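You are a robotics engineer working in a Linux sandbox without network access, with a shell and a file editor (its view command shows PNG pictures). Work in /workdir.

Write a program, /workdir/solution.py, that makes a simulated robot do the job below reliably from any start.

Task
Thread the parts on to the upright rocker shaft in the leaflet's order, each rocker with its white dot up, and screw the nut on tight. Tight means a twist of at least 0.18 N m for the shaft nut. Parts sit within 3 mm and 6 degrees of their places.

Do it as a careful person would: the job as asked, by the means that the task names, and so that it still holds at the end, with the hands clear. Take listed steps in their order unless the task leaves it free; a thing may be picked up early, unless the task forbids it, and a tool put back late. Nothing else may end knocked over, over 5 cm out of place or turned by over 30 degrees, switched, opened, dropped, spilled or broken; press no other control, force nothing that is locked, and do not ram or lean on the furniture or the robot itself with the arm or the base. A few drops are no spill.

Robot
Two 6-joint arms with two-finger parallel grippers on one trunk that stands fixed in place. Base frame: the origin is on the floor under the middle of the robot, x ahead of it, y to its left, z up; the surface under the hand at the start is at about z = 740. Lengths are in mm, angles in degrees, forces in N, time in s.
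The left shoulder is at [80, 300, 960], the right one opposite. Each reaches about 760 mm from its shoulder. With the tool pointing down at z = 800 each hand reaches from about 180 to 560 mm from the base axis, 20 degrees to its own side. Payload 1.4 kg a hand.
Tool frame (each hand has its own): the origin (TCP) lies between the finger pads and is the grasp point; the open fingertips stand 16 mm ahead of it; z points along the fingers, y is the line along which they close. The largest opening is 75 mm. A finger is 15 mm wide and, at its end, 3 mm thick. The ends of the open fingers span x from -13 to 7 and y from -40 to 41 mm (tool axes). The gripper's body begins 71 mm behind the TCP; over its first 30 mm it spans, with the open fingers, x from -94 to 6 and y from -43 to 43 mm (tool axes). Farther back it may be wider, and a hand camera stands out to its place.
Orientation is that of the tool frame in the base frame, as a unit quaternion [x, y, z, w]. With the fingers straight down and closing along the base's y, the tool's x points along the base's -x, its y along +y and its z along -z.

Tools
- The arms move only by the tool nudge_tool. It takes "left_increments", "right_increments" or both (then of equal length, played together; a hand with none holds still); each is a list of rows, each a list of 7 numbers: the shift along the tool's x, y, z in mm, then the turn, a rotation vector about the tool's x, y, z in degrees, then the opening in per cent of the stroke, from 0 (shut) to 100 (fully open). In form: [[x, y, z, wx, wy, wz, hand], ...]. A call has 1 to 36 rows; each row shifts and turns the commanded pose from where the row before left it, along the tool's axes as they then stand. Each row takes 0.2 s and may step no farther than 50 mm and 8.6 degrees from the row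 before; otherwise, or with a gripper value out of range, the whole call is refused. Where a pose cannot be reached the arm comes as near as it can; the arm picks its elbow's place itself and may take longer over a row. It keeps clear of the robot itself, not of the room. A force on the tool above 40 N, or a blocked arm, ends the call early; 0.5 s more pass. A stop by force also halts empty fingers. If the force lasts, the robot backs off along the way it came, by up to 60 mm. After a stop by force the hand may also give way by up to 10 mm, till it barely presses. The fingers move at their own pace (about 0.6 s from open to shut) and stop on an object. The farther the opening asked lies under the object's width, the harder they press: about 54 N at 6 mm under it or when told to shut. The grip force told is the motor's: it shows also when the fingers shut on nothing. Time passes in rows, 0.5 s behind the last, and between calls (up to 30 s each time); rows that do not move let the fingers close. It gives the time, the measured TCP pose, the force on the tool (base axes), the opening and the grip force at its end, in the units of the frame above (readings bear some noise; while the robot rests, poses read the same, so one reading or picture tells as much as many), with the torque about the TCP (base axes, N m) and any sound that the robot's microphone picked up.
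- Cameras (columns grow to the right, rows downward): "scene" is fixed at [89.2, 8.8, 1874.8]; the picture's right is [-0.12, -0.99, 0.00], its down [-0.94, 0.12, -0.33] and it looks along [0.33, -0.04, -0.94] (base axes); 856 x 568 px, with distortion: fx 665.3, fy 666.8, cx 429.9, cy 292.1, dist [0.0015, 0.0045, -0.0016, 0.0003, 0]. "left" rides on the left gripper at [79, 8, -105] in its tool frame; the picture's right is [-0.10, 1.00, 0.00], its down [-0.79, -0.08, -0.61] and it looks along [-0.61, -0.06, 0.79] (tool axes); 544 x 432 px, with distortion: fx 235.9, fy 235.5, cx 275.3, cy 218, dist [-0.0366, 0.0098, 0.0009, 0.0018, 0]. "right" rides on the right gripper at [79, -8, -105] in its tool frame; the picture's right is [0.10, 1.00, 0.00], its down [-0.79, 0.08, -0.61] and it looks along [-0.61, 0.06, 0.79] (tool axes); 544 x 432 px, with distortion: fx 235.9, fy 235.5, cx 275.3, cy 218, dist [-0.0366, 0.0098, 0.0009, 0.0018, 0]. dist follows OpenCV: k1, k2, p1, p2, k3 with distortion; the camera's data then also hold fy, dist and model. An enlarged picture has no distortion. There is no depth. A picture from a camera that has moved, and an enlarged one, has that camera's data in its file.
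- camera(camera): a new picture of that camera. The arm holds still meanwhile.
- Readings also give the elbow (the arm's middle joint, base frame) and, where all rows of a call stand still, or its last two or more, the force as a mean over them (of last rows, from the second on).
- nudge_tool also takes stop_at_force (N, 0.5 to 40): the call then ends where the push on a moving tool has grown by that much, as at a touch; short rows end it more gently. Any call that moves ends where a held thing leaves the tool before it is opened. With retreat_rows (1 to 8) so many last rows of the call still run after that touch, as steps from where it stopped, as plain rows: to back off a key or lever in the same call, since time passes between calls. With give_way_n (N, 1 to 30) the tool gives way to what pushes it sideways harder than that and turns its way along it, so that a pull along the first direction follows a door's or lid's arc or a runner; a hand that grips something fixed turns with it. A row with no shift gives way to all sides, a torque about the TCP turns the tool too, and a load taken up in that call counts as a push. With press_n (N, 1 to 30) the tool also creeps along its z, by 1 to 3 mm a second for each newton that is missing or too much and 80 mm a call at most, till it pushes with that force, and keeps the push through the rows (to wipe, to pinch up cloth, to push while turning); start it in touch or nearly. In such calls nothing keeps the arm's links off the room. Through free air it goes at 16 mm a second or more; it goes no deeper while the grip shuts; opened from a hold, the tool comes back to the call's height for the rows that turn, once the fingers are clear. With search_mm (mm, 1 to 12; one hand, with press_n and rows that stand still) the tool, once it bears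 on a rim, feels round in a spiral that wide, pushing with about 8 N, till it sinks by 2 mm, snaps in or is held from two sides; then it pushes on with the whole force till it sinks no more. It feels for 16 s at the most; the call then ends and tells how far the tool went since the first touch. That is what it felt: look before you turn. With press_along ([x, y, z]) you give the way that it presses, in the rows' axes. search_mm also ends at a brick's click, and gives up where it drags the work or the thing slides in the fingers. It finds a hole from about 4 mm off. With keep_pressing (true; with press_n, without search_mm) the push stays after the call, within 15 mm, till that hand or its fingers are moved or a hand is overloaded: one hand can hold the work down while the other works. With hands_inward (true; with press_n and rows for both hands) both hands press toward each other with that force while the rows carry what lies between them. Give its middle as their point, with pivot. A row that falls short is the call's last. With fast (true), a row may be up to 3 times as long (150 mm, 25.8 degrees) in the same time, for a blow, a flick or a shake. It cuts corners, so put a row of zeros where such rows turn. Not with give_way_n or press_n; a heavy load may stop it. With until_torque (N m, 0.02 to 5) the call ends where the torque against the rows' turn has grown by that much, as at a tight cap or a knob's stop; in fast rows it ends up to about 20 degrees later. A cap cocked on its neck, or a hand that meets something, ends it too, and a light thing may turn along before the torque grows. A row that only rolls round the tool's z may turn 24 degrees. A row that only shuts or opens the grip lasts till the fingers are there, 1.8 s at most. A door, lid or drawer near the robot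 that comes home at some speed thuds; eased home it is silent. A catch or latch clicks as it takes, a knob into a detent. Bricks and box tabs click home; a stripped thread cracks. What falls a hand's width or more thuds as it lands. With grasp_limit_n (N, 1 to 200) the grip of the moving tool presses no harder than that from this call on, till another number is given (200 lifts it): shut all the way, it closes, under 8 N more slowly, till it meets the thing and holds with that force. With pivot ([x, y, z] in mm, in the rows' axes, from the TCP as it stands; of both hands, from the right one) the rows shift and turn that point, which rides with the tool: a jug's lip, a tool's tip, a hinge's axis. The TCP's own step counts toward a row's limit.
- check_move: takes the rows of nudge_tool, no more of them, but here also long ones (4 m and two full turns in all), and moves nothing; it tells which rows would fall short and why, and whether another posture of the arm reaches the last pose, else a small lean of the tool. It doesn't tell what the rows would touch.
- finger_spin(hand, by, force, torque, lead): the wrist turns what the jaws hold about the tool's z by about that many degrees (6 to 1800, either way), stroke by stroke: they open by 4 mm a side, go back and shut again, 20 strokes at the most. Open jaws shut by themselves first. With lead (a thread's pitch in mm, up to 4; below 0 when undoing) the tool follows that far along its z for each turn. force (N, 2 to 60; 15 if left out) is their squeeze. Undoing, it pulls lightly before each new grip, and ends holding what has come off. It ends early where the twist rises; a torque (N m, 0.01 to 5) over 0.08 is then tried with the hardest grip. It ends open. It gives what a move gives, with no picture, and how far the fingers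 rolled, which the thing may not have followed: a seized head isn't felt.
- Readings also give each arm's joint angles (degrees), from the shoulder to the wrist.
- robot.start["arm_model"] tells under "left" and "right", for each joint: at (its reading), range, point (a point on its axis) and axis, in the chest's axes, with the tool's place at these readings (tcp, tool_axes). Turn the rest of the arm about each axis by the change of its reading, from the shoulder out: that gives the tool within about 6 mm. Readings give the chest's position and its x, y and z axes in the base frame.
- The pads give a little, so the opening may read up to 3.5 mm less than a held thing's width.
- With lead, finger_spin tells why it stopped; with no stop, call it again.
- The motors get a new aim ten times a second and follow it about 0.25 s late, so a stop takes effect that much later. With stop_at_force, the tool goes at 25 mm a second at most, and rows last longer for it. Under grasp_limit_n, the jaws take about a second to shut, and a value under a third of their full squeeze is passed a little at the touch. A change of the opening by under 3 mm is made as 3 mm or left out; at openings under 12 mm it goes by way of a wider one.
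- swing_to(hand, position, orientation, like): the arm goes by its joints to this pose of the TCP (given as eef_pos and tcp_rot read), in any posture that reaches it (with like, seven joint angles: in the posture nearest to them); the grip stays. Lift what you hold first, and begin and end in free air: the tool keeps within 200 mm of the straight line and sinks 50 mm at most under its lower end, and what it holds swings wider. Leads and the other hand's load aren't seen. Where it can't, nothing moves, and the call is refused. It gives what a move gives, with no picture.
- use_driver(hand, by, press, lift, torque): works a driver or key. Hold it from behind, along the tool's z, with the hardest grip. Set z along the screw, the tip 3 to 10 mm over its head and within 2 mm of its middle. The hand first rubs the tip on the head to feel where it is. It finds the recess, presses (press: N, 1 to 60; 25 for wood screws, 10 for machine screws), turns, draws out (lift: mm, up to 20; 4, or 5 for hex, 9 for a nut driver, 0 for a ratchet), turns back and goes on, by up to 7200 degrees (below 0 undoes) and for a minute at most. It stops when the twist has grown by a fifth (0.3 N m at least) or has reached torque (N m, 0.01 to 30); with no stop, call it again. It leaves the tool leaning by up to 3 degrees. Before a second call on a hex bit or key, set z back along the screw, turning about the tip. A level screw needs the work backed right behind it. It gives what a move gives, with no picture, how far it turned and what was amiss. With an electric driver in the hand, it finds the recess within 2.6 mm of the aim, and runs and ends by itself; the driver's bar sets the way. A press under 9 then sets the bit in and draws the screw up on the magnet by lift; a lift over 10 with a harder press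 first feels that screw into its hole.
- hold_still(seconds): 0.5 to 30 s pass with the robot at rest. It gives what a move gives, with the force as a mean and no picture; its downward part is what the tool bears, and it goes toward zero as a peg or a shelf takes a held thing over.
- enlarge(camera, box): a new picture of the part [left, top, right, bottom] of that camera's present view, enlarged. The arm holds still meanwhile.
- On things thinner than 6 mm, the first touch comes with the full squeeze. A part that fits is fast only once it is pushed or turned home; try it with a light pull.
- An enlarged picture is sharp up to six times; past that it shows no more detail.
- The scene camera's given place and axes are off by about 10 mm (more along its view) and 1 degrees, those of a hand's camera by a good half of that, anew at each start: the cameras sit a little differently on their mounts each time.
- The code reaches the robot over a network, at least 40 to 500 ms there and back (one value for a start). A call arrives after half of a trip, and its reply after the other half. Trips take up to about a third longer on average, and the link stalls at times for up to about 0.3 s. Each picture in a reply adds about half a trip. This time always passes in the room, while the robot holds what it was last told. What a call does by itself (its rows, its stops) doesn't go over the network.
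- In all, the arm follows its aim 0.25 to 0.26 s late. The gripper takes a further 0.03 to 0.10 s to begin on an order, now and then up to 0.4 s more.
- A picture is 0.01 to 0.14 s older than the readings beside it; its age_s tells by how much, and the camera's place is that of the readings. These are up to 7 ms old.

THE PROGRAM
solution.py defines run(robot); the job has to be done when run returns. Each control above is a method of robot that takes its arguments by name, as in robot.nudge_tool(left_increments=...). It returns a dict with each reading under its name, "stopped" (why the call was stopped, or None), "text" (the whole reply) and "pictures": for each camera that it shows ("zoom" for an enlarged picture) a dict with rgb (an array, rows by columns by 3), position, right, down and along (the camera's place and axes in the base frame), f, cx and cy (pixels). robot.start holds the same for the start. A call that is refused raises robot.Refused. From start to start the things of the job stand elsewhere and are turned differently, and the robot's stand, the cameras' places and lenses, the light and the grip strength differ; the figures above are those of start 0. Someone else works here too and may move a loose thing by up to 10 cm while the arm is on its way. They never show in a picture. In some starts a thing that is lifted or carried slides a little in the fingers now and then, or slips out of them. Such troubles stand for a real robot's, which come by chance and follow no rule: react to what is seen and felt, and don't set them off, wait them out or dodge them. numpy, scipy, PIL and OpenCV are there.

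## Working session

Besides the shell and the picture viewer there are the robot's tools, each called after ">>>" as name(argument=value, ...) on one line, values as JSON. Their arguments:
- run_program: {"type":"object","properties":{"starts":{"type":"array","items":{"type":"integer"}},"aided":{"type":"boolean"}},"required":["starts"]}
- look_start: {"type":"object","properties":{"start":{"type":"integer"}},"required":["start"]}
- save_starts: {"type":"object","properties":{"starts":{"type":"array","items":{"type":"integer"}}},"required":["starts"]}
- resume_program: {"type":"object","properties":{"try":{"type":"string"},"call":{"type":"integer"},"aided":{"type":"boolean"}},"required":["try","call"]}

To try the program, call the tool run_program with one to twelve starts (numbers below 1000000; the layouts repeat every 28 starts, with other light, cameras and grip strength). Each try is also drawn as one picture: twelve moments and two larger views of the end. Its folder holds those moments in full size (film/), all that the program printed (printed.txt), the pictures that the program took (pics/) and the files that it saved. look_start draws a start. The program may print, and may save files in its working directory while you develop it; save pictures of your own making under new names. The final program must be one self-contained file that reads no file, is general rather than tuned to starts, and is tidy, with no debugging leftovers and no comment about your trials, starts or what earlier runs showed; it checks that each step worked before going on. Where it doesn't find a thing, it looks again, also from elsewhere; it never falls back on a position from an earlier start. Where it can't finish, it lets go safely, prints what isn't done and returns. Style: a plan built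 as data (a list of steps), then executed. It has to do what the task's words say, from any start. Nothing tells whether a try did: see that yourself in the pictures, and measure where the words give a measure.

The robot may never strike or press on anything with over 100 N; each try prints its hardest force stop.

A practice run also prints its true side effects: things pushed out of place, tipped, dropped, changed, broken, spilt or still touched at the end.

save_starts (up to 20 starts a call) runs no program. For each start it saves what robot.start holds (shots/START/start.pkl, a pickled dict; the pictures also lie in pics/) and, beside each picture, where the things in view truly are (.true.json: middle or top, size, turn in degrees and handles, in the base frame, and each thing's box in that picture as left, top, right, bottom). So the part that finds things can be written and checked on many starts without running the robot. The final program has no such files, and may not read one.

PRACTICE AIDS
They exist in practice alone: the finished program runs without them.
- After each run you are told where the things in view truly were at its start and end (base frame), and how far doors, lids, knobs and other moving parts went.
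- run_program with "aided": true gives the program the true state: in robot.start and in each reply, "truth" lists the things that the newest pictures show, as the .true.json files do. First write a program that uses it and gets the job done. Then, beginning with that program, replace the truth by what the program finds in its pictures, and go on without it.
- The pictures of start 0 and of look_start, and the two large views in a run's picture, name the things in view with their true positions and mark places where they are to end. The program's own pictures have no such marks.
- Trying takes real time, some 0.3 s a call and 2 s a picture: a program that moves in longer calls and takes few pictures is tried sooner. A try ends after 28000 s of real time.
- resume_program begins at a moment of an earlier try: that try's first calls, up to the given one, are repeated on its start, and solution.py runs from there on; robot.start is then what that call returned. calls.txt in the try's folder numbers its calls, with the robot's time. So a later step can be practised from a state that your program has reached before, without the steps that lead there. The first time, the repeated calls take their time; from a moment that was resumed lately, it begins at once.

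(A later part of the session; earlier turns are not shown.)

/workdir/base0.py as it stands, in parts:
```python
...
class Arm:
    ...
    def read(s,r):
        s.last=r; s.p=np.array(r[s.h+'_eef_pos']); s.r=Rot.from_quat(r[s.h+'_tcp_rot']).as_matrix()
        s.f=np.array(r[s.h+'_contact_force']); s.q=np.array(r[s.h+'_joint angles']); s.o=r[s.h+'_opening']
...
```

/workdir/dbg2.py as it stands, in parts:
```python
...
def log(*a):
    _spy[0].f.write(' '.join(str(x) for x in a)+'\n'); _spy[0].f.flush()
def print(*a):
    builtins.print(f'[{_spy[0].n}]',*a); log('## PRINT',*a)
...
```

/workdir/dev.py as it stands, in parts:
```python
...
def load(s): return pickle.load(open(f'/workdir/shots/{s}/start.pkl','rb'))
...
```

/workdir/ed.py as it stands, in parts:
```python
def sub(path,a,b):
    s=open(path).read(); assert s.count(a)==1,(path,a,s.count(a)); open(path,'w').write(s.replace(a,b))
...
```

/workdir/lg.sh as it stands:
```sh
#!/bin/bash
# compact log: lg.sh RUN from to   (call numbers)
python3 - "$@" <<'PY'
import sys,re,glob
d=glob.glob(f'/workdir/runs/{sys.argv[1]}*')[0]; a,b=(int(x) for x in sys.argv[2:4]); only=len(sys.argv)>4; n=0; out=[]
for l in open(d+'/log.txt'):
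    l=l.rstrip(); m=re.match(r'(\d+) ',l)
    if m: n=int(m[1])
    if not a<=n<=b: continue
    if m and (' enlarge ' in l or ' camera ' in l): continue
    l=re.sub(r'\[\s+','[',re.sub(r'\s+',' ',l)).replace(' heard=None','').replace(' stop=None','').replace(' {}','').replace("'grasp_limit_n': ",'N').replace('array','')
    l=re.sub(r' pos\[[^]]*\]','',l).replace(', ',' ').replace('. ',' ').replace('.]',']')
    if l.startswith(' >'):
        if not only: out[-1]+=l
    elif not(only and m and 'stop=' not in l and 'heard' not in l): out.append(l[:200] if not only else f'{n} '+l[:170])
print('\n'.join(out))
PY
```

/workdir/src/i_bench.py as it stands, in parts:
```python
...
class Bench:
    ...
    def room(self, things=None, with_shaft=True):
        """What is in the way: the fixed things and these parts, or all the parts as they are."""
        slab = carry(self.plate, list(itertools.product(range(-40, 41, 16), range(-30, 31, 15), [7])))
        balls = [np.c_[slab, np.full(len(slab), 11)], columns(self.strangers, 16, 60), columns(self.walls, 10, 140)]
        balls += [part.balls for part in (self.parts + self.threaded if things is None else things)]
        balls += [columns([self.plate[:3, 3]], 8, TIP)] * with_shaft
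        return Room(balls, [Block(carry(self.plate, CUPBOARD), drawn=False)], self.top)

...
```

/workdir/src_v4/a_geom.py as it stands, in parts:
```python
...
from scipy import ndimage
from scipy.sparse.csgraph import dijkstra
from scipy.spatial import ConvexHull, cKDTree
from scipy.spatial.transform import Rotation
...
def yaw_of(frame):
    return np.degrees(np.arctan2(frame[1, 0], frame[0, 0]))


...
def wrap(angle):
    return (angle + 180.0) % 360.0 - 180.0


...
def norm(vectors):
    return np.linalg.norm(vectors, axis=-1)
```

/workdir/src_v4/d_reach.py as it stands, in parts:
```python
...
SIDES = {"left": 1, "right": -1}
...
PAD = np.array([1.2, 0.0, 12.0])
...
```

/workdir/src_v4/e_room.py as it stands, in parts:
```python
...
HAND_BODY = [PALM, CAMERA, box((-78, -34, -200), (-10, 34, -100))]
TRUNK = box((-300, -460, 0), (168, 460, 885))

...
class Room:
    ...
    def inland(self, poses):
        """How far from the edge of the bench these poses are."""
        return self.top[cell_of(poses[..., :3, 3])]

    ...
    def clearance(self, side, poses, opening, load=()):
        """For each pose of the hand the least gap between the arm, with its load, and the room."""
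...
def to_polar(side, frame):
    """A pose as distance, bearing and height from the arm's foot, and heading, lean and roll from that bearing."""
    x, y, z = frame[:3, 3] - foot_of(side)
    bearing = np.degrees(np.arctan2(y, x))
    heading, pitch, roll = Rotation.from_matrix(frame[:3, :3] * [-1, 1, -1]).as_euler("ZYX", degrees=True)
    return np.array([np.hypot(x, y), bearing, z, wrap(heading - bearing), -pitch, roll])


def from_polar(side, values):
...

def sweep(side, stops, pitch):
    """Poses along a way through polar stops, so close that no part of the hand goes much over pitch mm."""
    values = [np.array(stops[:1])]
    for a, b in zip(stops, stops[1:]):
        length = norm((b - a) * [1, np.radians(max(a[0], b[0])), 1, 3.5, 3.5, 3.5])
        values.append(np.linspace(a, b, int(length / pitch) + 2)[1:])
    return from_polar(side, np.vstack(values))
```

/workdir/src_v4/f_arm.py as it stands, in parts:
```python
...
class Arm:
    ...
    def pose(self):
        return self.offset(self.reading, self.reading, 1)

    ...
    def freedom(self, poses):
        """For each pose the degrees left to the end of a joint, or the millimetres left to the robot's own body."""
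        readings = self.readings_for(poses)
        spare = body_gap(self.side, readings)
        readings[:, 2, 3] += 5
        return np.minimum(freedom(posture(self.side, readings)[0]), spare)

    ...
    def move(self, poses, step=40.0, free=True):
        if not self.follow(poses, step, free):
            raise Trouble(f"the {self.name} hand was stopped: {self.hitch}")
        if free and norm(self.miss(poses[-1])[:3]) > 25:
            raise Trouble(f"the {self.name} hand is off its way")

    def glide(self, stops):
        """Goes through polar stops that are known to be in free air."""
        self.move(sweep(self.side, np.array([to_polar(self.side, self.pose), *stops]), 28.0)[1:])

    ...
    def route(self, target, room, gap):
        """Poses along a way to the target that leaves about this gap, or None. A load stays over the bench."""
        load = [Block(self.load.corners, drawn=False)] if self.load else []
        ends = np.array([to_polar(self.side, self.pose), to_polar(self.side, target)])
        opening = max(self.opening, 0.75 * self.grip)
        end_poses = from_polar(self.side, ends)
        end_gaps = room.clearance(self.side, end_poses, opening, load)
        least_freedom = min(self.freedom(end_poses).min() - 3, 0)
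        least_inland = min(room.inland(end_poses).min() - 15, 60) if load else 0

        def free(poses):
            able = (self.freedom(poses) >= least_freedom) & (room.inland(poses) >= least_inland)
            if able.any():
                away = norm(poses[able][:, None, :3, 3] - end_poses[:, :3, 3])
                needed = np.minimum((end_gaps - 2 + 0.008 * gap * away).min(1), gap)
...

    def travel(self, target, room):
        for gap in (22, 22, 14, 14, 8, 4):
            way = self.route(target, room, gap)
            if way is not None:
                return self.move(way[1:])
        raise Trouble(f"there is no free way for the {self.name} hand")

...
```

```bash
cd /workdir && grep -n "sweep(\|dijkstra" src/*.py && python3 - <<'E'
from ed import *
s=open('src/e_room.py').read()
i=s.index('def sweep(')
s=s[:i]+'''def sweep(stops, pitch):
    """Polar stops along a way through these, so close that no part of the hand goes much over pitch mm."""
    values = [np.array(stops[:1])]
    for a, b in zip(stops, stops[1:]):
        length = norm((b - a) * [1, np.radians(max(a[0], b[0])), 1, 3.5, 3.5, 3.5])
        values.append(np.linspace(a, b, int(length / pitch) + 2)[1:])
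    return np.vstack(values)


def find_way(ends, free, rng):
    """Polar stops from one end to the other along which all is free, or None. Ways grow from both until they meet."""

    def extend(ways, aim):
        way = ways[norm(([way[-1] for way in ways] - aim) * [1, 7, 1, 2, 2, 2]).argmin()]
        stops = sweep([way[-1], aim], 10.0)
        clear = np.r_[free(stops), False].argmin()
        if clear > 3 or clear == len(stops):
            ways.append(way + [aim if clear == len(stops) else stops[clear * 2 // 3]])
        return clear == len(stops)

    outward, homeward = [[ends[0]]], [[ends[1]]]
    for ours, theirs in [(outward, homeward), (homeward, outward)] * 100:
        if extend(theirs, ours[-1][-1]):
            return outward[-1] + homeward[-1][-2::-1]
        scatter = rng.normal([-0.4, 0, 0.8, 0, 0, 0], 1, (30, 6)) * [90, 14, 80, 25, 12, 0]
        aims = theirs[rng.integers(len(theirs))][-1] + scatter * rng.uniform(0.3, 1.2)
        extend(theirs, aims[free(aims).argmax()])
    return None


def shortened(way, free, rng):
    for _ in range(30 if len(way) > 2 else 0):
        first, last = np.sort(rng.choice(len(way) - 1, 2, replace=False))
        link = [way[leg] + share * (way[leg + 1] - way[leg]) for leg, share in zip((first, last), rng.random(2))]
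        if last - first > 1 and free(sweep([way[first], way[last]], 10.0)).all():
            way = way[:first + 1] + way[last:]
        elif free(sweep(link, 10.0)).all():
            way = way[:first + 1] + link + way[last + 1:]
    return way
'''
open('src/e_room.py','w').write(s)
sub('src/e_room.py',"(168, 460, 885)","(172, 460, 885)")
sub('src/a_geom.py',"from scipy.sparse.csgraph import dijkstra\n","")
sub('src/f_arm.py',"self.move(sweep(self.side, np.array([to_polar(self.side, self.pose), *stops]), 28.0)[1:])","self.move(from_polar(self.side, sweep(np.array([to_polar(self.side, self.pose), *stops]), 28.0))[1:])")
s=open('src/f_arm.py').read()
i=s.index("        end_gaps = room.clearance"); j=s.index("    def travel(")
s=s[:i]+'''        end_gaps, end_freedom = room.clearance(self.side, end_poses, opening, load), self.freedom(end_poses)
        least_inland = min(room.inland(end_poses).min() - 15, 60) if load else 0

        def free(stops):
            poses = from_polar(self.side, stops)
            growth = 0.008 * gap * norm(poses[:, None, :3, 3] - end_poses[:, :3, 3])
            able = self.freedom(poses) >= np.minimum((end_freedom - 3 + growth / 3).min(1), gap / 3)
            able &= room.inland(poses) >= least_inland
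            if able.any():
                needed = np.minimum((end_gaps - 2 + growth[able]).min(1), gap)
                able[able] = room.clearance(self.side, poses[able], opening, load) >= needed
            return able

        way = find_way(ends, free, self.rng)
        return None if way is None else from_polar(self.side, sweep(shortened(way, free, self.rng), 6.0 + gap))

'''+s[j:]
open('src/f_arm.py','w').write(s)
E
python3 t60.py 2>&1 | grep -v "^ \[\|^\[\["; OMP_NUM_THREADS=1 timeout 550 python3 t61.py r_new.pkl "(22,14,8,4)"
```

```text
src/a_geom.py:8:from scipy.sparse.csgraph import dijkstra
src/e_room.py:98:def sweep(side, stops, pitch):
src/f_arm.py:152:        self.move(sweep(self.side, np.array([to_polar(self.side, self.pose), *stops]), 28.0)[1:])
src/f_arm.py:198:            return all(free(sweep(self.side, stops[[a, b]], pitch)).all() for pitch in (50.0, 10.0))
src/f_arm.py:205:            before, way = dijkstra(lengths, indices=1, return_predecessors=True)[1], [0]
src/f_arm.py:212:                return sweep(self.side, stops[way], 6.0 + gap)
[array([ 579.34,  -41.08, -147.15,   45.38,   35.16,   -0.13]), array([230.,  80.,  50.,   0.,  20.,  -0.])] [17.26 14.75] [ 32.53 267.19] [290.   0.]
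22 [59, 44, 51, 44] 2.5
14 [63, 63, 70, 64] 3.0
8 [82, 82, 82, 82] 2.4
4 [111, 106, 107, 143] 2.7
[array([ 550.06,   13.62, -151.56,  -65.17,   44.84,   -0.24]), array([ 589.17,   52.89, -146.17,    1.11,   45.  ,   -0.  ])] [16.48 46.89] [35.98 31.4 ] [252.58 106.  ]
22 [38, 36, 34, 31] 1.6
14 [47, 47, 52, 39] 1.5
8 [61, 55, 50, 54] 1.9
4 [65, 85, 73, 89] 1.6
285 {22: 283, 14: 2, 8: 0, 4: 0, 0: 0} len 897.0 t 0.37 3.6
```

```bash
cd /workdir && sed -i 's/for gap in (22, 22, 14, 14, 8, 4):/for gap in (22, 14, 8, 4):/' src/f_arm.py && OMP_NUM_THREADS=1 timeout 560 python3 t24.py 2>&1 | tail -30 | cut -c1-150; ./build.sh dbg
```

```text
(no output)
```

```bash
cd /workdir && cat t24.py; (OMP_NUM_THREADS=1 python3 -u t24.py > o24.txt 2>&1 &) ; sleep 2; ls -la solution.py
```

```text
# offline planning over all layouts, from the truth
from dev import *
class FakeRobot:
    def __init__(s,d): s.start=d
NAME={'exhaust rocker':EXHAUST,'inlet rocker':INLET,'shaft pedestal':PEDESTAL,'end collar':COLLAR,'shaft nut':NUT,'spacer spring':SPRING}
def setup(s):
    d=load(s); d.setdefault('stopped',None); r=FakeRobot(d); arms=[Arm(r,n) for n in SIDES]; b=Bench(r); b.plate=tplate(s) if s!=23 else level([385.5,-329,740],-135)
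    T={}
    for c in ('scene','left','right'):
        for t in truth(s,c):
            if t['name'] in NAME: T[tuple(t['centre'])]=t
    b.parts=[Part(NAME[t['name']],tpose(t)) for t in T.values()]
    b.top=Chart(Picture(d['pictures']['scene'])).top
    return arms,b
def clearings(b):
    g=carry(b.plate@level([0,0,0],90),list(itertools.product(range(-150,130,6),range(-290,226,6),[0]))); B=np.vstack([p.balls for p in b.parts])
    w=(norm(g[:,None,:2]-B[:,:2])-B[:,3]).min(1); d=norm(g-b.plate[:3,3]); ok=(w>46)&(d>120)&(d<290)
    return list(thinned(g[ok][np.argsort(-w[ok])],55))
if __name__=='__main__':
  for s in map(int,sys.argv[1:]):
    arms,b=setup(s); out=[]; t0=time.time()
    for _ in range(6):
        b.clearings=clearings(b); c=eviction(b,arms)
        if not c: break
        out.append(f'<{c.how[0]} {c.part.kind.name[:3]} {b.away(c.part.frame):.0f} {c.merit:.1f}>'); c.part.frame=c.goal
    for k in ORDER+[NUT]:
        for _ in range(5):
            ps=[p for p in b.parts if p.kind is k]
            if not ps: out.append('?'); break
            b.clearings=clearings(b)
            try: m,how,part,h,c=choose(b,arms,ps,[])
            except Trouble as e: out.append('XXX'+k.name[:3]+str([p.frame[:2,3] for p in ps])); b.parts.remove(ps[0]); break
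            if isinstance(c,Course):
                e=bench_ease([h],part.frame,k.grip_height,WIDE,b.room_without(part))[0]
                out.append(f"{h.arm.name[0]}{h.lean}/{min(c.merit,e):.0f}"+(f'd{c.drop}' if c.drop else '')+('' if len(b.stack)<9 or c.lean==h.lean else 'R')); b.parts.remove(part); break
            out.append(f'[{h.arm.name[0]}{h.lean}'+('S' if how=='slide' else '')+f'/{m:.1f}'+']'); part.frame=c
        b.stack.append(Part(k,b.on_shaft(b.seat)))
    print(s,*out,round(time.time()-t0))
-rw-r--r-- 1 agent agent 99432 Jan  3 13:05 solution.py
```

>>> run_program(starts=[106,108,109,110,111,107], aided=true)

```text
start 106: the program ran to its end; ended at 1230 s after 589 calls; force stops 0; side effects: none; picture: runs/036_start106/film.png
truly, at the start (base frame, mm): inlet rocker middle [316.0, 208.0, 747.0], turned -113.0 degrees; shaft pedestal middle [460.0, -28.0, 749.0], turned -56.0 degrees; exhaust rocker middle [385.0, -122.0, 747.0], turned -13.0 degrees; spacer spring middle [566.0, 16.0, 750.0], turned -109.0 degrees; inlet rocker middle [551.0, 83.0, 747.0], turned -141.0 degrees; shaft pedestal middle [313.0, -51.0, 749.0], turned 127.0 degrees; exhaust rocker middle [486.0, -180.0, 747.0], turned -158.0 degrees; spacer spring middle [408.0, 153.0, 750.0], turned 137.0 degrees; inlet rocker middle [302.0, 112.0, 747.0], turned -143.0 degrees; shaft pedestal middle [452.0, 216.0, 749.0], turned -111.0 degrees; exhaust rocker middle [563.0, -101.0, 747.0], turned 152.0 degrees; end collar middle [370.0, -217.0, 744.0], turned -160.0 degrees; shaft nut middle [266.0, 44.0, 747.0], turned -162.0 degrees; new nozzle middle [435.0, -330.0, 767.0], turned 90.0 degrees; new spacer middle [345.0, -330.0, 746.0], turned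 90.0 degrees; rusty spacer middle [535.0, -330.0, 746.0], turned 90.0 degrees
truly, at the end (base frame, mm): inlet rocker middle [405.0, 38.0, 777.0], turned -90.0 degrees; shaft pedestal middle [396.0, 40.0, 925.0], turned -91.0 degrees; exhaust rocker middle [406.0, 36.0, 875.0], turned -90.0 degrees; spacer spring middle [405.0, 40.0, 892.0], turned -133.0 degrees; inlet rocker middle [406.0, 38.0, 843.0], turned -91.0 degrees; shaft pedestal middle [395.0, 40.0, 859.0], turned -91.0 degrees; exhaust rocker middle [406.0, 36.0, 809.0], turned -90.0 degrees; spacer spring middle [405.0, 40.0, 826.0], turned 95.0 degrees; inlet rocker middle [405.0, 38.0, 909.0], turned -91.0 degrees; shaft pedestal middle [396.0, 40.0, 793.0], turned -91.0 degrees; exhaust rocker middle [406.0, 36.0, 941.0], turned -91.0 degrees; end collar middle [405.0, 40.0, 952.0], turned -167.0 degrees; shaft nut middle [405.0, 40.0, 963.0], turned 161.0 degrees; new spacer middle [345.0, -330.0, 746.0], turned 90.0 degrees; right spares cupboard door middle [479.0, 688.0, 920.0], turned to 0.0 degrees (shut 0.0, open 105.0); scrap tray middle [405.0, -750.0, 755.0], turned -90.0 degrees
truly, parts that move: right spares cupboard door turns from 0 (shut) to 105 (open) degrees: 0 at the start, 0 to 0 on the way, 0 at the end
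[465] thread on a collar: no collar is to be seen
[589] cpu 154

start 108: the program ran to its end; ended at 1144 s after 579 calls; force stops 0; side effects: none; picture: runs/036_start108/film.png
truly, at the start (base frame, mm): inlet rocker middle [397.0, -35.0, 747.0], turned -132.0 degrees; shaft pedestal middle [274.0, 48.0, 749.0], turned 139.0 degrees; exhaust rocker middle [571.0, -54.0, 747.0], turned -77.0 degrees; spacer spring middle [259.0, -61.0, 750.0], turned 70.0 degrees; inlet rocker middle [517.0, 59.0, 747.0], turned -62.0 degrees; shaft pedestal middle [434.0, -113.0, 749.0], turned -95.0 degrees; exhaust rocker middle [451.0, -205.0, 747.0], turned -65.0 degrees; spacer spring middle [267.0, -17.0, 750.0], turned 148.0 degrees; inlet rocker middle [489.0, 264.0, 747.0], turned 29.0 degrees; shaft pedestal middle [524.0, 174.0, 749.0], turned 131.0 degrees; exhaust rocker middle [420.0, 227.0, 747.0], turned -87.0 degrees; end collar middle [384.0, 307.0, 744.0], turned -104.0 degrees; shaft nut middle [329.0, -159.0, 747.0], turned -67.0 degrees; new nozzle middle [435.0, -280.0, 767.0], turned 90.0 degrees; new spacer middle [345.0, -280.0, 746.0], turned 90.0 degrees; rusty spacer middle [535.0, -280.0, 746.0], turned 90.0 degrees
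truly, at the end (base frame, mm): inlet rocker middle [406.0, 88.0, 909.0], turned -91.0 degrees; shaft pedestal middle [396.0, 90.0, 793.0], turned -91.0 degrees; exhaust rocker middle [406.0, 86.0, 809.0], turned -88.0 degrees; inlet rocker middle [406.0, 88.0, 843.0], turned -91.0 degrees; shaft pedestal middle [396.0, 90.0, 859.0], turned -92.0 degrees; exhaust rocker middle [405.0, 86.0, 940.0], turned -92.0 degrees; inlet rocker middle [405.0, 88.0, 777.0], turned -89.0 degrees; shaft pedestal middle [396.0, 91.0, 924.0], turned -92.0 degrees; exhaust rocker middle [405.0, 86.0, 875.0], turned -91.0 degrees; end collar middle [405.0, 90.0, 951.0], turned 175.0 degrees; shaft nut middle [405.0, 90.0, 962.0], turned -103.0 degrees; scrap tray middle [405.0, -700.0, 755.0], turned -90.0 degrees; new spacer middle [345.0, -280.0, 746.0], turned 90.0 degrees; right spares cupboard door middle [479.0, 738.0, 920.0], turned to 0.0 degrees (shut 0.0, open 105.0)
truly, parts that move: right spares cupboard door turns from 0 (shut) to 105 (open) degrees: 0 at the start, 0 to 0 on the way, 0 at the end
[104] thread on a pedestal: the pedestal is not where it lay
[579] cpu 133

start 109: the program ran to its end; ended at 1238 s after 575 calls; force stops 0; side effects: none; picture: runs/036_start109/film.png
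truly, at the start (base frame, mm): inlet rocker middle [239.0, -186.0, 747.0], turned 79.0 degrees; shaft pedestal middle [254.0, 118.0, 749.0], turned 173.0 degrees; exhaust rocker middle [384.0, -236.0, 747.0], turned -177.0 degrees; spacer spring middle [460.0, -21.0, 750.0], turned -88.0 degrees; inlet rocker middle [294.0, -62.0, 747.0], turned 99.0 degrees; shaft pedestal middle [586.0, -123.0, 749.0], turned -25.0 degrees; exhaust rocker middle [298.0, -445.0, 747.0], turned 87.0 degrees; spacer spring middle [545.0, -28.0, 750.0], turned 41.0 degrees; inlet rocker middle [490.0, -150.0, 747.0], turned 73.0 degrees; shaft pedestal middle [387.0, -1.0, 749.0], turned -27.0 degrees; exhaust rocker middle [513.0, 98.0, 747.0], turned -165.0 degrees; end collar middle [451.0, -294.0, 744.0], turned -30.0 degrees; shaft nut middle [505.0, -327.0, 747.0], turned -150.0 degrees; new nozzle middle [435.0, -480.0, 767.0], turned 90.0 degrees; new spacer middle [345.0, -480.0, 746.0], turned 90.0 degrees; rusty spacer middle [535.0, -480.0, 746.0], turned 90.0 degrees
truly, at the end (base frame, mm): inlet rocker middle [406.0, -112.0, 909.0], turned -91.0 degrees; shaft pedestal middle [396.0, -110.0, 925.0], turned -92.0 degrees; exhaust rocker middle [406.0, -114.0, 809.0], turned -89.0 degrees; spacer spring middle [405.0, -110.0, 826.0], turned -125.0 degrees; inlet rocker middle [405.0, -112.0, 843.0], turned -90.0 degrees; shaft pedestal middle [395.0, -110.0, 859.0], turned -90.0 degrees; exhaust rocker middle [405.0, -114.0, 941.0], turned -92.0 degrees; spacer spring middle [405.0, -110.0, 892.0], turned 23.0 degrees; inlet rocker middle [405.0, -112.0, 777.0], turned -89.0 degrees; shaft pedestal middle [396.0, -110.0, 793.0], turned -89.0 degrees; exhaust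 rocker middle [406.0, -114.0, 875.0], turned -91.0 degrees; end collar middle [405.0, -110.0, 951.0], turned -54.0 degrees; shaft nut middle [405.0, -110.0, 962.0], turned -157.0 degrees; new spacer middle [345.0, -480.0, 746.0], turned 90.0 degrees; right spares cupboard door middle [479.0, 538.0, 920.0], turned to 0.0 degrees (shut 0.0, open 105.0); new nozzle middle [435.0, -480.0, 767.0], turned 90.0 degrees
truly, parts that move: right spares cupboard door turns from 0 (shut) to 105 (open) degrees: 0 at the start, 0 to 0 on the way, 0 at the end
[575] cpu 138

start 110: the program ran to its end; ended at 1592 s after 694 calls; force stops 0; side effects: none; picture: runs/036_start110/film.png
truly, at the start (base frame, mm): inlet rocker middle [400.0, -116.0, 747.0], turned 152.0 degrees; shaft pedestal middle [534.0, 339.0, 749.0], turned -111.0 degrees; exhaust rocker middle [516.0, -162.0, 747.0], turned 56.0 degrees; spacer spring middle [297.0, 268.0, 750.0], turned 46.0 degrees; inlet rocker middle [381.0, 322.0, 747.0], turned 7.0 degrees; shaft pedestal middle [471.0, -35.0, 749.0], turned -158.0 degrees; exhaust rocker middle [289.0, -175.0, 747.0], turned 76.0 degrees; spacer spring middle [362.0, 256.0, 750.0], turned 53.0 degrees; inlet rocker middle [616.0, 312.0, 747.0], turned 58.0 degrees; shaft pedestal middle [498.0, 128.0, 749.0], turned 111.0 degrees; exhaust rocker middle [522.0, 225.0, 747.0], turned -151.0 degrees; end collar middle [330.0, 51.0, 744.0], turned -145.0 degrees; shaft nut middle [395.0, -212.0, 747.0], turned -37.0 degrees; new nozzle middle [435.0, -280.0, 767.0], turned 90.0 degrees; new spacer middle [345.0, -280.0, 746.0], turned 90.0 degrees; rusty spacer middle [535.0, -280.0, 746.0], turned 90.0 degrees
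truly, at the end (base frame, mm): inlet rocker middle [406.0, 87.0, 777.0], turned -88.0 degrees; shaft pedestal middle [396.0, 90.0, 859.0], turned -92.0 degrees; exhaust rocker middle [405.0, 85.0, 941.0], turned -93.0 degrees; spacer spring middle [405.0, 90.0, 892.0], turned 4.0 degrees; inlet rocker middle [406.0, 87.0, 843.0], turned -91.0 degrees; shaft pedestal middle [396.0, 90.0, 925.0], turned -93.0 degrees; exhaust rocker middle [406.0, 86.0, 809.0], turned -90.0 degrees; spacer spring middle [405.0, 90.0, 826.0], turned 4.0 degrees; inlet rocker middle [406.0, 88.0, 909.0], turned -92.0 degrees; shaft pedestal middle [396.0, 90.0, 793.0], turned -89.0 degrees; exhaust rocker middle [406.0, 86.0, 875.0], turned -91.0 degrees; end collar middle [406.0, 90.0, 951.0], turned 165.0 degrees; shaft nut middle [405.0, 90.0, 962.0], turned -48.0 degrees; scrap tray middle [405.0, -700.0, 755.0], turned -90.0 degrees; new spacer middle [345.0, -280.0, 746.0], turned 90.0 degrees; right spares cupboard door middle [479.0, 738.0, 920.0], turned to 0.0 degrees (shut 0.0, open 105.0)
truly, parts that move: right spares cupboard door turns from 0 (shut) to 105 (open) degrees: 0 at the start, 0 to 0 on the way, 0 at the end
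[154] thread on a pedestal: the pedestal is not where it lay
[694] cpu 216

start 111: the program ran to its end; ended at 1146 s after 546 calls; force stops 0; side effects: none; picture: runs/036_start111/film.png
truly, at the start (base frame, mm): inlet rocker middle [378.0, -43.0, 747.0], turned -169.0 degrees; shaft pedestal middle [541.0, 30.0, 749.0], turned -162.0 degrees; exhaust rocker middle [271.0, -36.0, 747.0], turned -132.0 degrees; spacer spring middle [538.0, 169.0, 750.0], turned -82.0 degrees; inlet rocker middle [300.0, 266.0, 747.0], turned 15.0 degrees; shaft pedestal middle [359.0, -150.0, 749.0], turned 97.0 degrees; exhaust rocker middle [332.0, -245.0, 747.0], turned 96.0 degrees; spacer spring middle [357.0, 150.0, 750.0], turned -124.0 degrees; inlet rocker middle [439.0, 258.0, 747.0], turned -68.0 degrees; shaft pedestal middle [290.0, 66.0, 749.0], turned -44.0 degrees; exhaust rocker middle [499.0, -97.0, 747.0], turned 178.0 degrees; end collar middle [590.0, 175.0, 744.0], turned 100.0 degrees; shaft nut middle [491.0, 178.0, 747.0], turned 68.0 degrees; new nozzle middle [435.0, -330.0, 767.0], turned 90.0 degrees; new spacer middle [345.0, -330.0, 746.0], turned 90.0 degrees; rusty spacer middle [535.0, -330.0, 746.0], turned 90.0 degrees
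truly, at the end (base frame, mm): inlet rocker middle [405.0, 38.0, 909.0], turned -93.0 degrees; shaft pedestal middle [396.0, 41.0, 859.0], turned -92.0 degrees; exhaust rocker middle [406.0, 36.0, 940.0], turned -93.0 degrees; inlet rocker middle [405.0, 38.0, 843.0], turned -91.0 degrees; shaft pedestal middle [396.0, 41.0, 924.0], turned -93.0 degrees; exhaust rocker middle [405.0, 36.0, 875.0], turned -93.0 degrees; spacer spring middle [405.0, 40.0, 826.0], turned -152.0 degrees; inlet rocker middle [406.0, 38.0, 777.0], turned -89.0 degrees; shaft pedestal middle [396.0, 40.0, 793.0], turned -90.0 degrees; exhaust rocker middle [406.0, 36.0, 809.0], turned -89.0 degrees; end collar middle [406.0, 40.0, 951.0], turned 5.0 degrees; shaft nut middle [405.0, 40.0, 962.0], turned 12.0 degrees; new spacer middle [345.0, -330.0, 746.0], turned 90.0 degrees; right spares cupboard door middle [479.0, 688.0, 920.0], turned to 0.0 degrees (shut 0.0, open 105.0)
truly, parts that move: right spares cupboard door turns from 0 (shut) to 105 (open) degrees: 0 at the start, 0 to 0 on the way, 0 at the end
[546] cpu 116

start 107: the program ran to its end; ended at 1340 s after 603 calls; force stops 0; side effects: none; picture: runs/036_start107/film.png
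truly, at the start (base frame, mm): inlet rocker middle [606.0, -245.0, 747.0], turned 95.0 degrees; shaft pedestal middle [452.0, -129.0, 749.0], turned -173.0 degrees; exhaust rocker middle [399.0, -235.0, 747.0], turned 30.0 degrees; spacer spring middle [686.0, -309.0, 750.0], turned 41.0 degrees; inlet rocker middle [333.0, -420.0, 747.0], turned 125.0 degrees; shaft pedestal middle [383.0, -583.0, 749.0], turned 11.0 degrees; exhaust rocker middle [240.0, -320.0, 747.0], turned 174.0 degrees; spacer spring middle [439.0, -430.0, 750.0], turned -47.0 degrees; inlet rocker middle [592.0, -360.0, 747.0], turned -115.0 degrees; shaft pedestal middle [410.0, -486.0, 749.0], turned -33.0 degrees; exhaust rocker middle [250.0, -533.0, 747.0], turned 148.0 degrees; end collar middle [271.0, -206.0, 744.0], turned -177.0 degrees; shaft nut middle [291.0, -474.0, 747.0], turned -56.0 degrees; new nozzle middle [145.0, -612.0, 767.0], turned 45.0 degrees; rusty spacer middle [216.0, -682.0, 746.0], turned 45.0 degrees; sooty nozzle middle [166.0, -746.0, 767.0], turned 45.0 degrees
truly, at the end (base frame, mm): inlet rocker middle [385.0, -331.0, 908.0], turned -137.0 degrees; shaft pedestal middle [379.0, -322.0, 859.0], turned -136.0 degrees; exhaust rocker middle [383.0, -332.0, 875.0], turned -135.0 degrees; spacer spring middle [386.0, -329.0, 892.0], turned -9.0 degrees; inlet rocker middle [384.0, -330.0, 777.0], turned -133.0 degrees; shaft pedestal middle [379.0, -322.0, 924.0], turned -137.0 degrees; exhaust rocker middle [383.0, -332.0, 940.0], turned -137.0 degrees; spacer spring middle [385.0, -329.0, 826.0], turned -88.0 degrees; inlet rocker middle [385.0, -330.0, 843.0], turned -136.0 degrees; shaft pedestal middle [379.0, -322.0, 793.0], turned -134.0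 degrees; exhaust rocker middle [383.0, -333.0, 809.0], turned -134.0 degrees; end collar middle [385.0, -329.0, 951.0], turned 48.0 degrees; shaft nut middle [385.0, -329.0, 962.0], turned -39.0 degrees; new spacer middle [81.0, -548.0, 746.0], turned 45.0 degrees; new nozzle middle [145.0, -612.0, 767.0], turned 45.0 degrees; rusty spacer middle [216.0, -682.0, 746.0], turned 45.0 degrees
truly, parts that move: right spares cupboard door turns from 0 (shut) to 105 (open) degrees: 0 at the start, 0 to 0 on the way, 0 at the end
[603] cpu 164
```

```bash
cd /workdir; cat > wr.sh <<'E'
#!/bin/bash
for d in runs/$1*; do echo ${d:5} $(grep -E "WRING|AFTER" $d/log.txt | sed -E "s/[(',)]//g; s/\.0\b//g; s/## //; s/before.*//; s/end -?[0-9]+ //; s/WRING/|/; s/AFTER//" | tr '\n' ' ' | cut -c1-230); done
E
chmod +x wr.sh; ./wr.sh 036; ./lg.sh 036_start106 440 472 | cut -c1-150 | grep -v "^[0-9]"; grep -n "lump" runs/036_start106/log.txt | head -20
```

```text
036_start106 | 16 0.15 0.15 gf 59.2 [exh -88 sha -156] | 12 None 0.43 gf 60.2 [exh -91 sha 161]
036_start107 | 16 0.15 0.15 gf 58.7 [exh -133 sha 46] | 12 None 0.38 gf 59.1 [exh -137 sha -39]
036_start108 | 16 0.15 0.15 gf 56.1 [exh -88 sha -26] | 12 None 0.32 gf 56.7 [exh -92 sha -103]
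036_start109 | 16 0.15 0.15 gf 57.9 [exh -88 sha -90] | 12 None 0.29 gf 57.6 [exh -92 sha -157]
036_start110 | 16 0.15 0.15 gf 57.3 [exh -89 sha 11] | 12 None 0.3 gf 57.3 [exh -93 sha -48]
036_start111 | 16 0.15 0.15 gf 53.8 [exh -88 sha 94] | 12 None 0.33 gf 54.3 [exh -93 sha 12]
## lump [332 -332] None
## lump [416 -328] None
## lump [694 -252] None
## lump [514 -330] None
## lump [568 -254] None
## lump [610 -252] None
## lump [530 -408] None
## lump [658 -252] None
## lump [594 -252] None
## lump [424 -348] None
## lump [326 -332] None
## lump [422 -334] None
## lump [644 -266] None
## PRINT thread on a collar: no collar is to be seen
# best d140 find_on_shaft q0.68 [390.5 35.1 947.5] yaw -82.4 tilt 0.0
## stack collar [0.3 7.8] truth [('inl' 777.0 -90.0 0) ('sha' 793.0 -91.0 0) ('exh' 809.0 -90.0 0) ('spa' 826.0 96.0 0) ('inl' 843.0 -89.0 0) ('sha' 8
## STEP 27 set the collar in its place at call 467
## STEP 28 start the nut on its thread at call 467
## choice take nut [253 39] 1 right (75 30 0) m17.1 (13.3 60.5 10.5 30.0 0.0) cpu0.1
# fit d141 come_down q0.87 d [-2.2 0.6 0.1 -0.1 0 0.1]
15:## lump [ 476. -180.] ('red exhaust rocker', array([ 473., -181.]), -159, 0)
16:## lump [ 552. -106.] ('red exhaust rocker', array([ 549., -106.]), 151, 0)
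18:## lump [256.  40.] ('nut', array([253.,  39.]), 1, 0)
20:## lump [304. 204.] ('blue inlet rocker', array([303., 204.]), -113, 0)
22:## lump [ 368. -124.] ('red exhaust rocker', array([ 366., -125.]), -13, 0)
24:## lump [292. 110.] ('blue inlet rocker', array([289., 108.]), -144, 0)
26:## lump [442. 210.] ('pedestal', array([445., 206.]), -111, 0)
28:## lump [440. -36.] ('pedestal', array([451., -27.]), -56, 0)
30:## lump [296. -60.] ('pedestal', array([291., -60.]), 127, 0)
32:## lump [552.  12.] ('spring', array([548.,  11.]), -8, 0)
34:## lump [398. 150.] ('spring', array([393., 147.]), 4, 0)
36:## lump [550.  90.] ('blue inlet rocker', array([535.,  79.]), -142, 0)
38:## lump [ 526. -408.] None
40:## lump [ 354. -218.] ('collar', array([ 355., -219.]), 2, 0)
42:## lump [ 518. -330.] None
44:## lump [ 332. -332.] None
46:## lump [ 418. -328.] None
424:## lump [260. 178.] ('pedestal', array([257., 173.]), 180, 0)
556:## lump [ 814. -258.] None
706:## lump [ 482. -178.] ('pedestal', array([ 489., -172.]), -60, 0)
```

```bash
cd /workdir && cat src/g_chart.py; (OMP_NUM_THREADS=1 python3 -u t24.py $(seq 0 27) > o24.txt 2>&1 &)
```

```text
# ---------------------------------------------------------------- the bench from above

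CELL = 2.0
CELLS = np.stack(np.broadcast_arrays(*np.mgrid[60:960:CELL, -900:560:CELL], TABLE + 8), -1)


def cell_of(points):
    cells = np.round((np.asarray(points)[..., :2] - CELLS[0, 0, :2]) / CELL).astype(int)
    return tuple(np.moveaxis(np.clip(cells, 0, np.array(CELLS.shape[:2]) - 1), -1, 0))


def tones(rgb):
    """Redness, yellowness and brightness, on scales where wood varies by less than one."""
    red, green, blue = np.moveaxis(np.log(rgb.astype(np.float32) + 10), -1, 0)
    return np.stack([(red - green) / 0.095, (green - blue) / 0.13, (red + green + blue) / 1.5], -1)


def largest(mask):
    labels, _ = ndimage.label(mask)
    return labels == np.bincount(labels[mask], minlength=2).argmax()


def depth(mask):
    return ndimage.distance_transform_edt(mask) * CELL


def filled(cells):
    """A mask of the convex hull of some cells."""
    hull = cv2.convexHull(np.stack(cells[::-1], -1).astype(np.int32))
    return cv2.fillConvexPoly(np.zeros(CELLS.shape[:2], np.uint8), hull, 1) > 0


def thinned(points, gap):
    kept = []
    while len(points):
        kept.append(points[0])
        points = points[norm(points - points[0]) > gap]
    return np.array(kept).reshape(-1, 3)


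class Chart:
    """Where a picture shows bare wood, and where something lies on it."""

    def __init__(self, picture):
        pixels = picture.project(CELLS)
        self.seen = picture.shows(pixels)
        colour = tones(sample(cv2.GaussianBlur(picture.rgb, (0, 0), 0.5), pixels))
        middle = self.seen & (norm((CELLS[..., :2] - [450, -150]) / [200, 350]) < 1)
        warm = colour[middle & (colour[..., 1] > np.percentile(colour[middle][:, 1], 50))]
        wood = largest(self.seen & (norm((colour - np.median(warm, 0)) * [1, 1, 0.7]) < 1.3))
        for _ in range(3):
            weight = cv2.GaussianBlur(wood.astype(np.float32), (0, 0), 10)
            usual = cv2.GaussianBlur(colour * wood[..., None], (0, 0), 10) / (weight[..., None] + 1e-6)
            wood = self.seen & (weight > 0.02) & (norm(colour - usual) < 1)
            wood &= largest(ndimage.binary_dilation(wood, iterations=5))
        labels, _ = ndimage.label(ndimage.binary_opening(wood, iterations=2))
        self.wood = (labels > 0) & (np.bincount(labels.ravel())[labels] * CELL ** 2 > 450)
        self.top = depth(filled(np.nonzero(self.wood)))     # how far each cell is from the edge
        self.known = np.zeros_like(self.wood)
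        self.eye = picture.frame[:3, 3]

    def under(self, points):
        """The cells that these points hide."""
        sight = points - self.eye
        return cell_of(self.eye + sight * (CELLS[0, 0, 2] - self.eye[2]) / np.minimum(sight[..., 2:], -1))

    def account_for(self, corners):
        """Leaves what lies behind the convex hull of these corners out of the lumps and walls."""
        self.known |= filled(self.under(corners))

    def lumps(self, least, most):
        """(place, half width) of the things on the wood whose half width lies in this range; lines don't count."""
        girths = cv2.GaussianBlur(depth(~(self.wood | self.known)), (0, 0), 1)
        peaks = (girths == ndimage.maximum_filter(girths, 11)) & self.seen & (girths >= least) & (girths <= most)
        found = []
        for place, girth in sorted(zip(CELLS[peaks] - 8 * UP, girths[peaks]), key=lambda lump: -lump[1]):
            ring = girths[cell_of(place + ring_points(16 + girth, 0, (16 + girth) * np.pi / 18.1)[0])]
            if np.minimum(ring[:18], ring[18:]).max() < girth - 1.8 and all(norm(place - p) > 15 for p, _ in found):
                found.append((place, girth))
        return found

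    def walls(self):
        """Places along the borders of the large things that stand on the bench."""
        inward = depth(depth(~(self.wood | self.known)) < 24)
        return thinned(CELLS[(self.top > 25) & (inward > 13) & (inward < 16)], 20) - 8 * UP

    def clearings(self):
        """Places with bare wood all round, the widest first."""
        width = depth(self.wood)
        wide = width > 46
        return thinned(CELLS[wide][np.argsort(-width[wide])], 55) - 8 * UP
```

```bash
cd /workdir && cat > t63.py <<'E'
from dev import *
import re
for d in sorted(sum([glob.glob(f'runs/{p}*') for p in sys.argv[1:]],[])):
    rec={r[0]:r for r in pickle.load(open(d+'/rec.pkl','rb'))[1]}; n=0; L=open(d+'/log.txt').read().split('\n'); prev=None
    for i,l in enumerate(L):
        m=re.match(r'(\d+) t',l)
        if m: n=int(m[1])
        if l.startswith('## WRING'):
            _,h,kw,o=rec[n]; P=pose(o[h+'_eef_pos'],Rotation.from_quat(o[h+'_tcp_rot']).as_matrix()); F=np.array(o[h+'_contact_force']); T=np.array(o[h+'_torque'])
            r=-P[:3,:3]@PAD; aft=[x for x in L[i:i+8] if 'AFTER' in x]
            g=lambda s:[float(x) for x in re.findall(r"\('sha', (-?[\d.]+)\)",s)][-1:] or [np.nan]
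            Q=rec[n-1][3] if n-1 in rec else None
            turned=wrap(yaw_of(pose((0,0,0),Rotation.from_quat(Q[h+'_tcp_rot']).as_matrix()))-yaw_of(P))
            print(d[5:],h[0],'stop' if o['stopped'] else '    ','T',T,'F',F,'Taxis %.2f'%(T+np.cross(r,F))[2],'o',o[h+'_opening'],'hand %.0f'%turned,'nut %.0f'%(wrap(g(l)[0]-g(aft[0])[0]) if aft else np.nan),'lean %.0f'%to_polar(SIDES[h],P)[4])
E
python3 t63.py 034 035 036
```

```text
034_start64 l stop T [ 0.09 -0.13 -0.05] F [-0.3 -0.1  1.2] Taxis 2.24 o 26.2 hand 66 nut 63 lean 52
034_start64 l      T [0.01 0.14 0.38] F [-3.1 -2.1 -1.5] Taxis 33.00 o 26.4 hand 93 nut 84 lean 52
035_start100 r stop T [ 0.15 -0.05 -0.06] F [-0.5 -1.7  0.1] Taxis 6.24 o 26.5 hand 60 nut 59 lean 51
035_start100 r      T [-0.07  0.16  0.44] F [-0.7 -4.1  0.9] Taxis 31.28 o 26.4 hand 91 nut 66 lean 49
035_start102 r stop T [ 0.13 -0.07 -0.11] F [-1.1 -0.6  1.3] Taxis -2.50 o 26.0 hand 66 nut 63 lean 52
035_start102 r      T [-0.01  0.13  0.33] F [-0.3 -5.1 -0.9] Taxis 42.56 o 26.3 hand 96 nut 55 lean 51
035_start103 l stop T [ 0.04 -0.11  0.01] F [0.2 1.  0.6] Taxis -7.86 o 26.1 hand 65 nut 63 lean 51
035_start103 l      T [-0.06 -0.06  0.27] F [-3.3 -0.1 -0.6] Taxis 26.36 o 26.1 hand 93 nut 59 lean 50
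035_start104 l stop T [ 0.02 -0.14 -0.01] F [0.7 0.5 2.3] Taxis -7.47 o 25.9 hand 73 nut 70 lean 53
035_start104 l      T [-0.08  0.2   0.27] F [-3.3 -0.3 -0.3] Taxis 27.06 o 26.6 hand 95 nut 63 lean 52
035_start86 l stop T [ 0.07 -0.06  0.02] F [ 1.  -0.6  0. ] Taxis -0.43 o 26.0 hand 56 nut 57 lean 49
035_start86 l      T [0.1  0.15 0.36] F [-3.5 -0.9  0.1] Taxis 29.72 o 26.5 hand 88 nut 90 lean 49
035_start94 l stop T [ 0.18 -0.01 -0.08] F [-0.9  2.6 -2.2] Taxis -17.12 o 25.9 hand 48 nut 48 lean 51
035_start94 l      T [0.06 0.09 0.35] F [-4.4  0.3  0.2] Taxis 34.10 o 26.6 hand 92 nut 61 lean 51
035_start96 r stop T [ 0.05  0.03 -0.07] F [-0.8  0.3  1. ] Taxis -6.17 o 26.6 hand 63 nut 60 lean 53
035_start96 r      T [-0.18  0.14  0.46] F [-0.1 -3.7 -1.3] Taxis 33.43 o 26.3 hand 95 nut 65 lean 53
035_start98 l stop T [ 0.16 -0.02  0.01] F [-1.4  0.8  1.1] Taxis -0.27 o 26.0 hand 49 nut 48 lean 52
035_start98 l      T [-0.01  0.2   0.33] F [-4.2  0.4 -0.1] Taxis 33.17 o 26.0 hand 93 nut 72 lean 52
036_start106 r stop T [ 0.24 -0.07 -0.03] F [0.4 0.7 1.8] Taxis -2.46 o 25.9 hand 70 nut 66 lean 53
036_start106 r      T [-0.13  0.07  0.43] F [-0.2 -4.5 -0.5] Taxis 37.48 o 26.6 hand 94 nut 43 lean 52
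036_start107 r stop T [ 0.12 -0.09 -0.06] F [-0.7 -0.8 -0.2] Taxis 4.17 o 25.9 hand 55 nut 55 lean 32
036_start107 r      T [-0.1   0.14  0.38] F [-2. -2.  0.] Taxis 14.76 o 26.7 hand 91 nut 85 lean 31
036_start108 l stop T [ 0.14 -0.08 -0.03] F [0.3 0.9 2. ] Taxis -7.93 o 26.0 hand 77 nut 70 lean 54
036_start108 l      T [-0.01  0.09  0.32] F [-3.6 -1.4 -1.8] Taxis 34.59 o 26.4 hand 100 nut 77 lean 53
036_start109 r stop T [ 0.09  0.08 -0.03] F [-1.1  1.1  0. ] Taxis -13.62 o 25.9 hand 43 nut 42 lean 52
036_start109 r      T [-0.06  0.02  0.29] F [-2.2 -3.5 -0.4] Taxis 31.08 o 26.6 hand 91 nut 67 lean 50
036_start110 l stop T [ 0.05 -0.13 -0.06] F [-0.6  0.3  1.2] Taxis 0.66 o 26.2 hand 62 nut 64 lean 50
036_start110 l      T [0.01 0.05 0.3 ] F [-3.8 -0.2 -1.2] Taxis 29.17 o 26.2 hand 89 nut 60 lean 50
036_start111 l stop T [ 0.03 -0.2  -0.06] F [-0.6  0.2  2.6] Taxis 2.06 o 26.1 hand 61 nut 65 lean 48
036_start111 l      T [0.11 0.14 0.33] F [-4.7 -0.3  0.2] Taxis 37.60 o 26.4 hand 85 nut 82 lean 48
```

```bash
cd /workdir && grep -n "STEP 2[4-6]" runs/036_start106/log.txt; awk '/STEP 24/,/STEP 27/' runs/036_start106/log.txt | grep -v "^[0-9]* t\|^   >" | cut -c1-170 | head -50
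```

```text
763:## STEP 24 thread on a red exhaust rocker at call 383
822:## STEP 25 set the red exhaust rocker in its place at call 412
823:## STEP 26 thread on a collar at call 412
## STEP 24 thread on a red exhaust rocker at call 383
384 camera {'camera': 'scene'}
## choice take red exhaust rocker [ 549. -106.] 151 right (180, 35, 0) m18.3 (14.4, 77.6, 93.7, 35.0, 0.0) cpu0.6
387 enlarge {'camera': 'right', 'box': [173, 7, 410, 195]}
# fit d121 come_down q0.84 d [ 1.4  0.7 -0.  -0.   0.  -0.1] 
389 enlarge {'camera': 'right', 'box': [202, 84, 375, 221]}
# fit d122 come_down q0.80 d [-0.2  0.1 -0.2 -0.   0.1  0.1] 
395 enlarge {'camera': 'right', 'box': [192, 81, 388, 237]}
# fit d123 see_load q0.76 d [ 0.2  0.8  0.1  0.  -0.3 -0.2] yaw -102.9 z 993.8 tilt 0.2 true [(1001.0, -103.0, 0)]
# fit d124 see_shaft q0.64 d [-0.8  0.5  0.9 -0.   0.   0.1] 
397 enlarge {'camera': 'right', 'box': [203, 100, 376, 237]}
# fit d125 see_load q0.77 d [ 0.   0.1 -0.  -0.1 -0.1 -0. ] yaw -102.5 z 978.3 tilt 0.7 true [(985.0, -102.0, 1)]
# fit d126 see_shaft q0.67 d [-1.   1.   1.  -0.  -0.1  0. ] 
403 enlarge {'camera': 'right', 'box': [207, 105, 373, 237]}
# fit d127 see_load q0.73 d [-0.  -0.1  0.1  0.   0.  -0. ] yaw -86.7 z 936.0 tilt 0.8 true [(943.0, -86.0, 1)]
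# fit d128 see_shaft q0.59 d [ 0.6 -0.4 -0.5  0.  -0.   0. ] 
405 enlarge {'camera': 'right', 'box': [206, 105, 373, 237]}
# fit d129 see_load q0.72 d [ 0.  -0.  -0.  -0.1  0.  -0. ] yaw -86.6 z 936.2 tilt 0.6 true [(944.0, -86.0, 1)]
# fit d130 see_shaft q0.58 d [ 0.7 -0.3 -0.5  0.  -0.  -0. ] 
411 camera {'camera': 'scene'}
412 enlarge {'camera': 'scene', 'box': [291, 246, 433, 341]}
# best d131 find_on_shaft q0.75 [390.5  35.7 933.8] yaw -86.5 tilt 0.3
## stack red exhaust rocker [0.7 3.8] truth [('inl', 777.0, -90.0, 0), ('sha', 793.0, -91.0, 0), ('exh', 809.0, -90.0, 0), ('spa', 826.0, 96.0, 0), ('inl', 843.0, -89.0, 
## STEP 25 set the red exhaust rocker in its place at call 412
## STEP 26 thread on a collar at call 412
413 camera {'camera': 'scene'}
## choice take collar [ 355. -219.] 2 right (15, 30, 0) m19.5 (15.0, 15.5, 15.5, 30.0, 0.0) cpu0.1
416 enlarge {'camera': 'right', 'box': [207, 56, 361, 178]}
# fit d132 come_down q0.75 d [-2.2 -0.1 -0.5  0.  -0.2 -0. ] 
418 enlarge {'camera': 'right', 'box': [215, 110, 351, 218]}
# fit d133 come_down q0.72 d [ 0.7 -0.4  0.3  0.1 -0.4  0. ] 
424 enlarge {'camera': 'right', 'box': [195, 90, 368, 228]}
# fit d134 see_load q0.75 d [ 0.3  0.2 -1.   0.6 -0.9  0.2] yaw 0.7 z 994.5 tilt 1.1 true [(1000.0, -161.0, 0)]
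# fit d135 see_shaft q0.63 d [-0.4  1.  -0.1  0.1  0.   0.1] 
426 enlarge {'camera': 'right', 'box': [206, 106, 358, 227]}
# fit d136 see_load q0.73 d [ 0.5  0.2 -0.3  0.1 -0.1  0. ] yaw 0.7 z 980.4 tilt 0.2 true [(986.0, -161.0, 1)]
# fit d137 see_shaft q0.55 d [-0.5  1.1 -0.1  0.1  0.   0.1] 
435 camera {'camera': 'scene'}
436 enlarge {'camera': 'scene', 'box': [290, 244, 433, 339]}
# best d138 find_on_shaft q0.67 [390.5  35.  947.5] yaw -82.2 tilt 0.1
# best d139 find_on_shaft q0.56 [386.6  34.5 953.2] yaw -84.7 tilt 0.2
## stack collar None truth [('inl', 777.0, -90.0, 0), ('sha', 793.0, -91.0, 0), ('exh', 809.0, -90.0, 0), ('spa', 826.0, 96.0, 0), ('inl', 843.0, -89.0, 0), ('sha', 859.0
437 camera {'camera': 'scene'}
438 camera {'camera': 'scene'}
439 enlarge {'camera': 'scene', 'box': [477, 219, 619, 314]}
## lump [ 526. -408.] None
## lump [ 516. -330.] None
440 enlarge {'camera': 'scene', 'box': [475, 294, 617, 389]}
## lump [ 332. -332.] None
441 enlarge {'camera': 'scene', 'box': [461, 262, 603, 357]}
```

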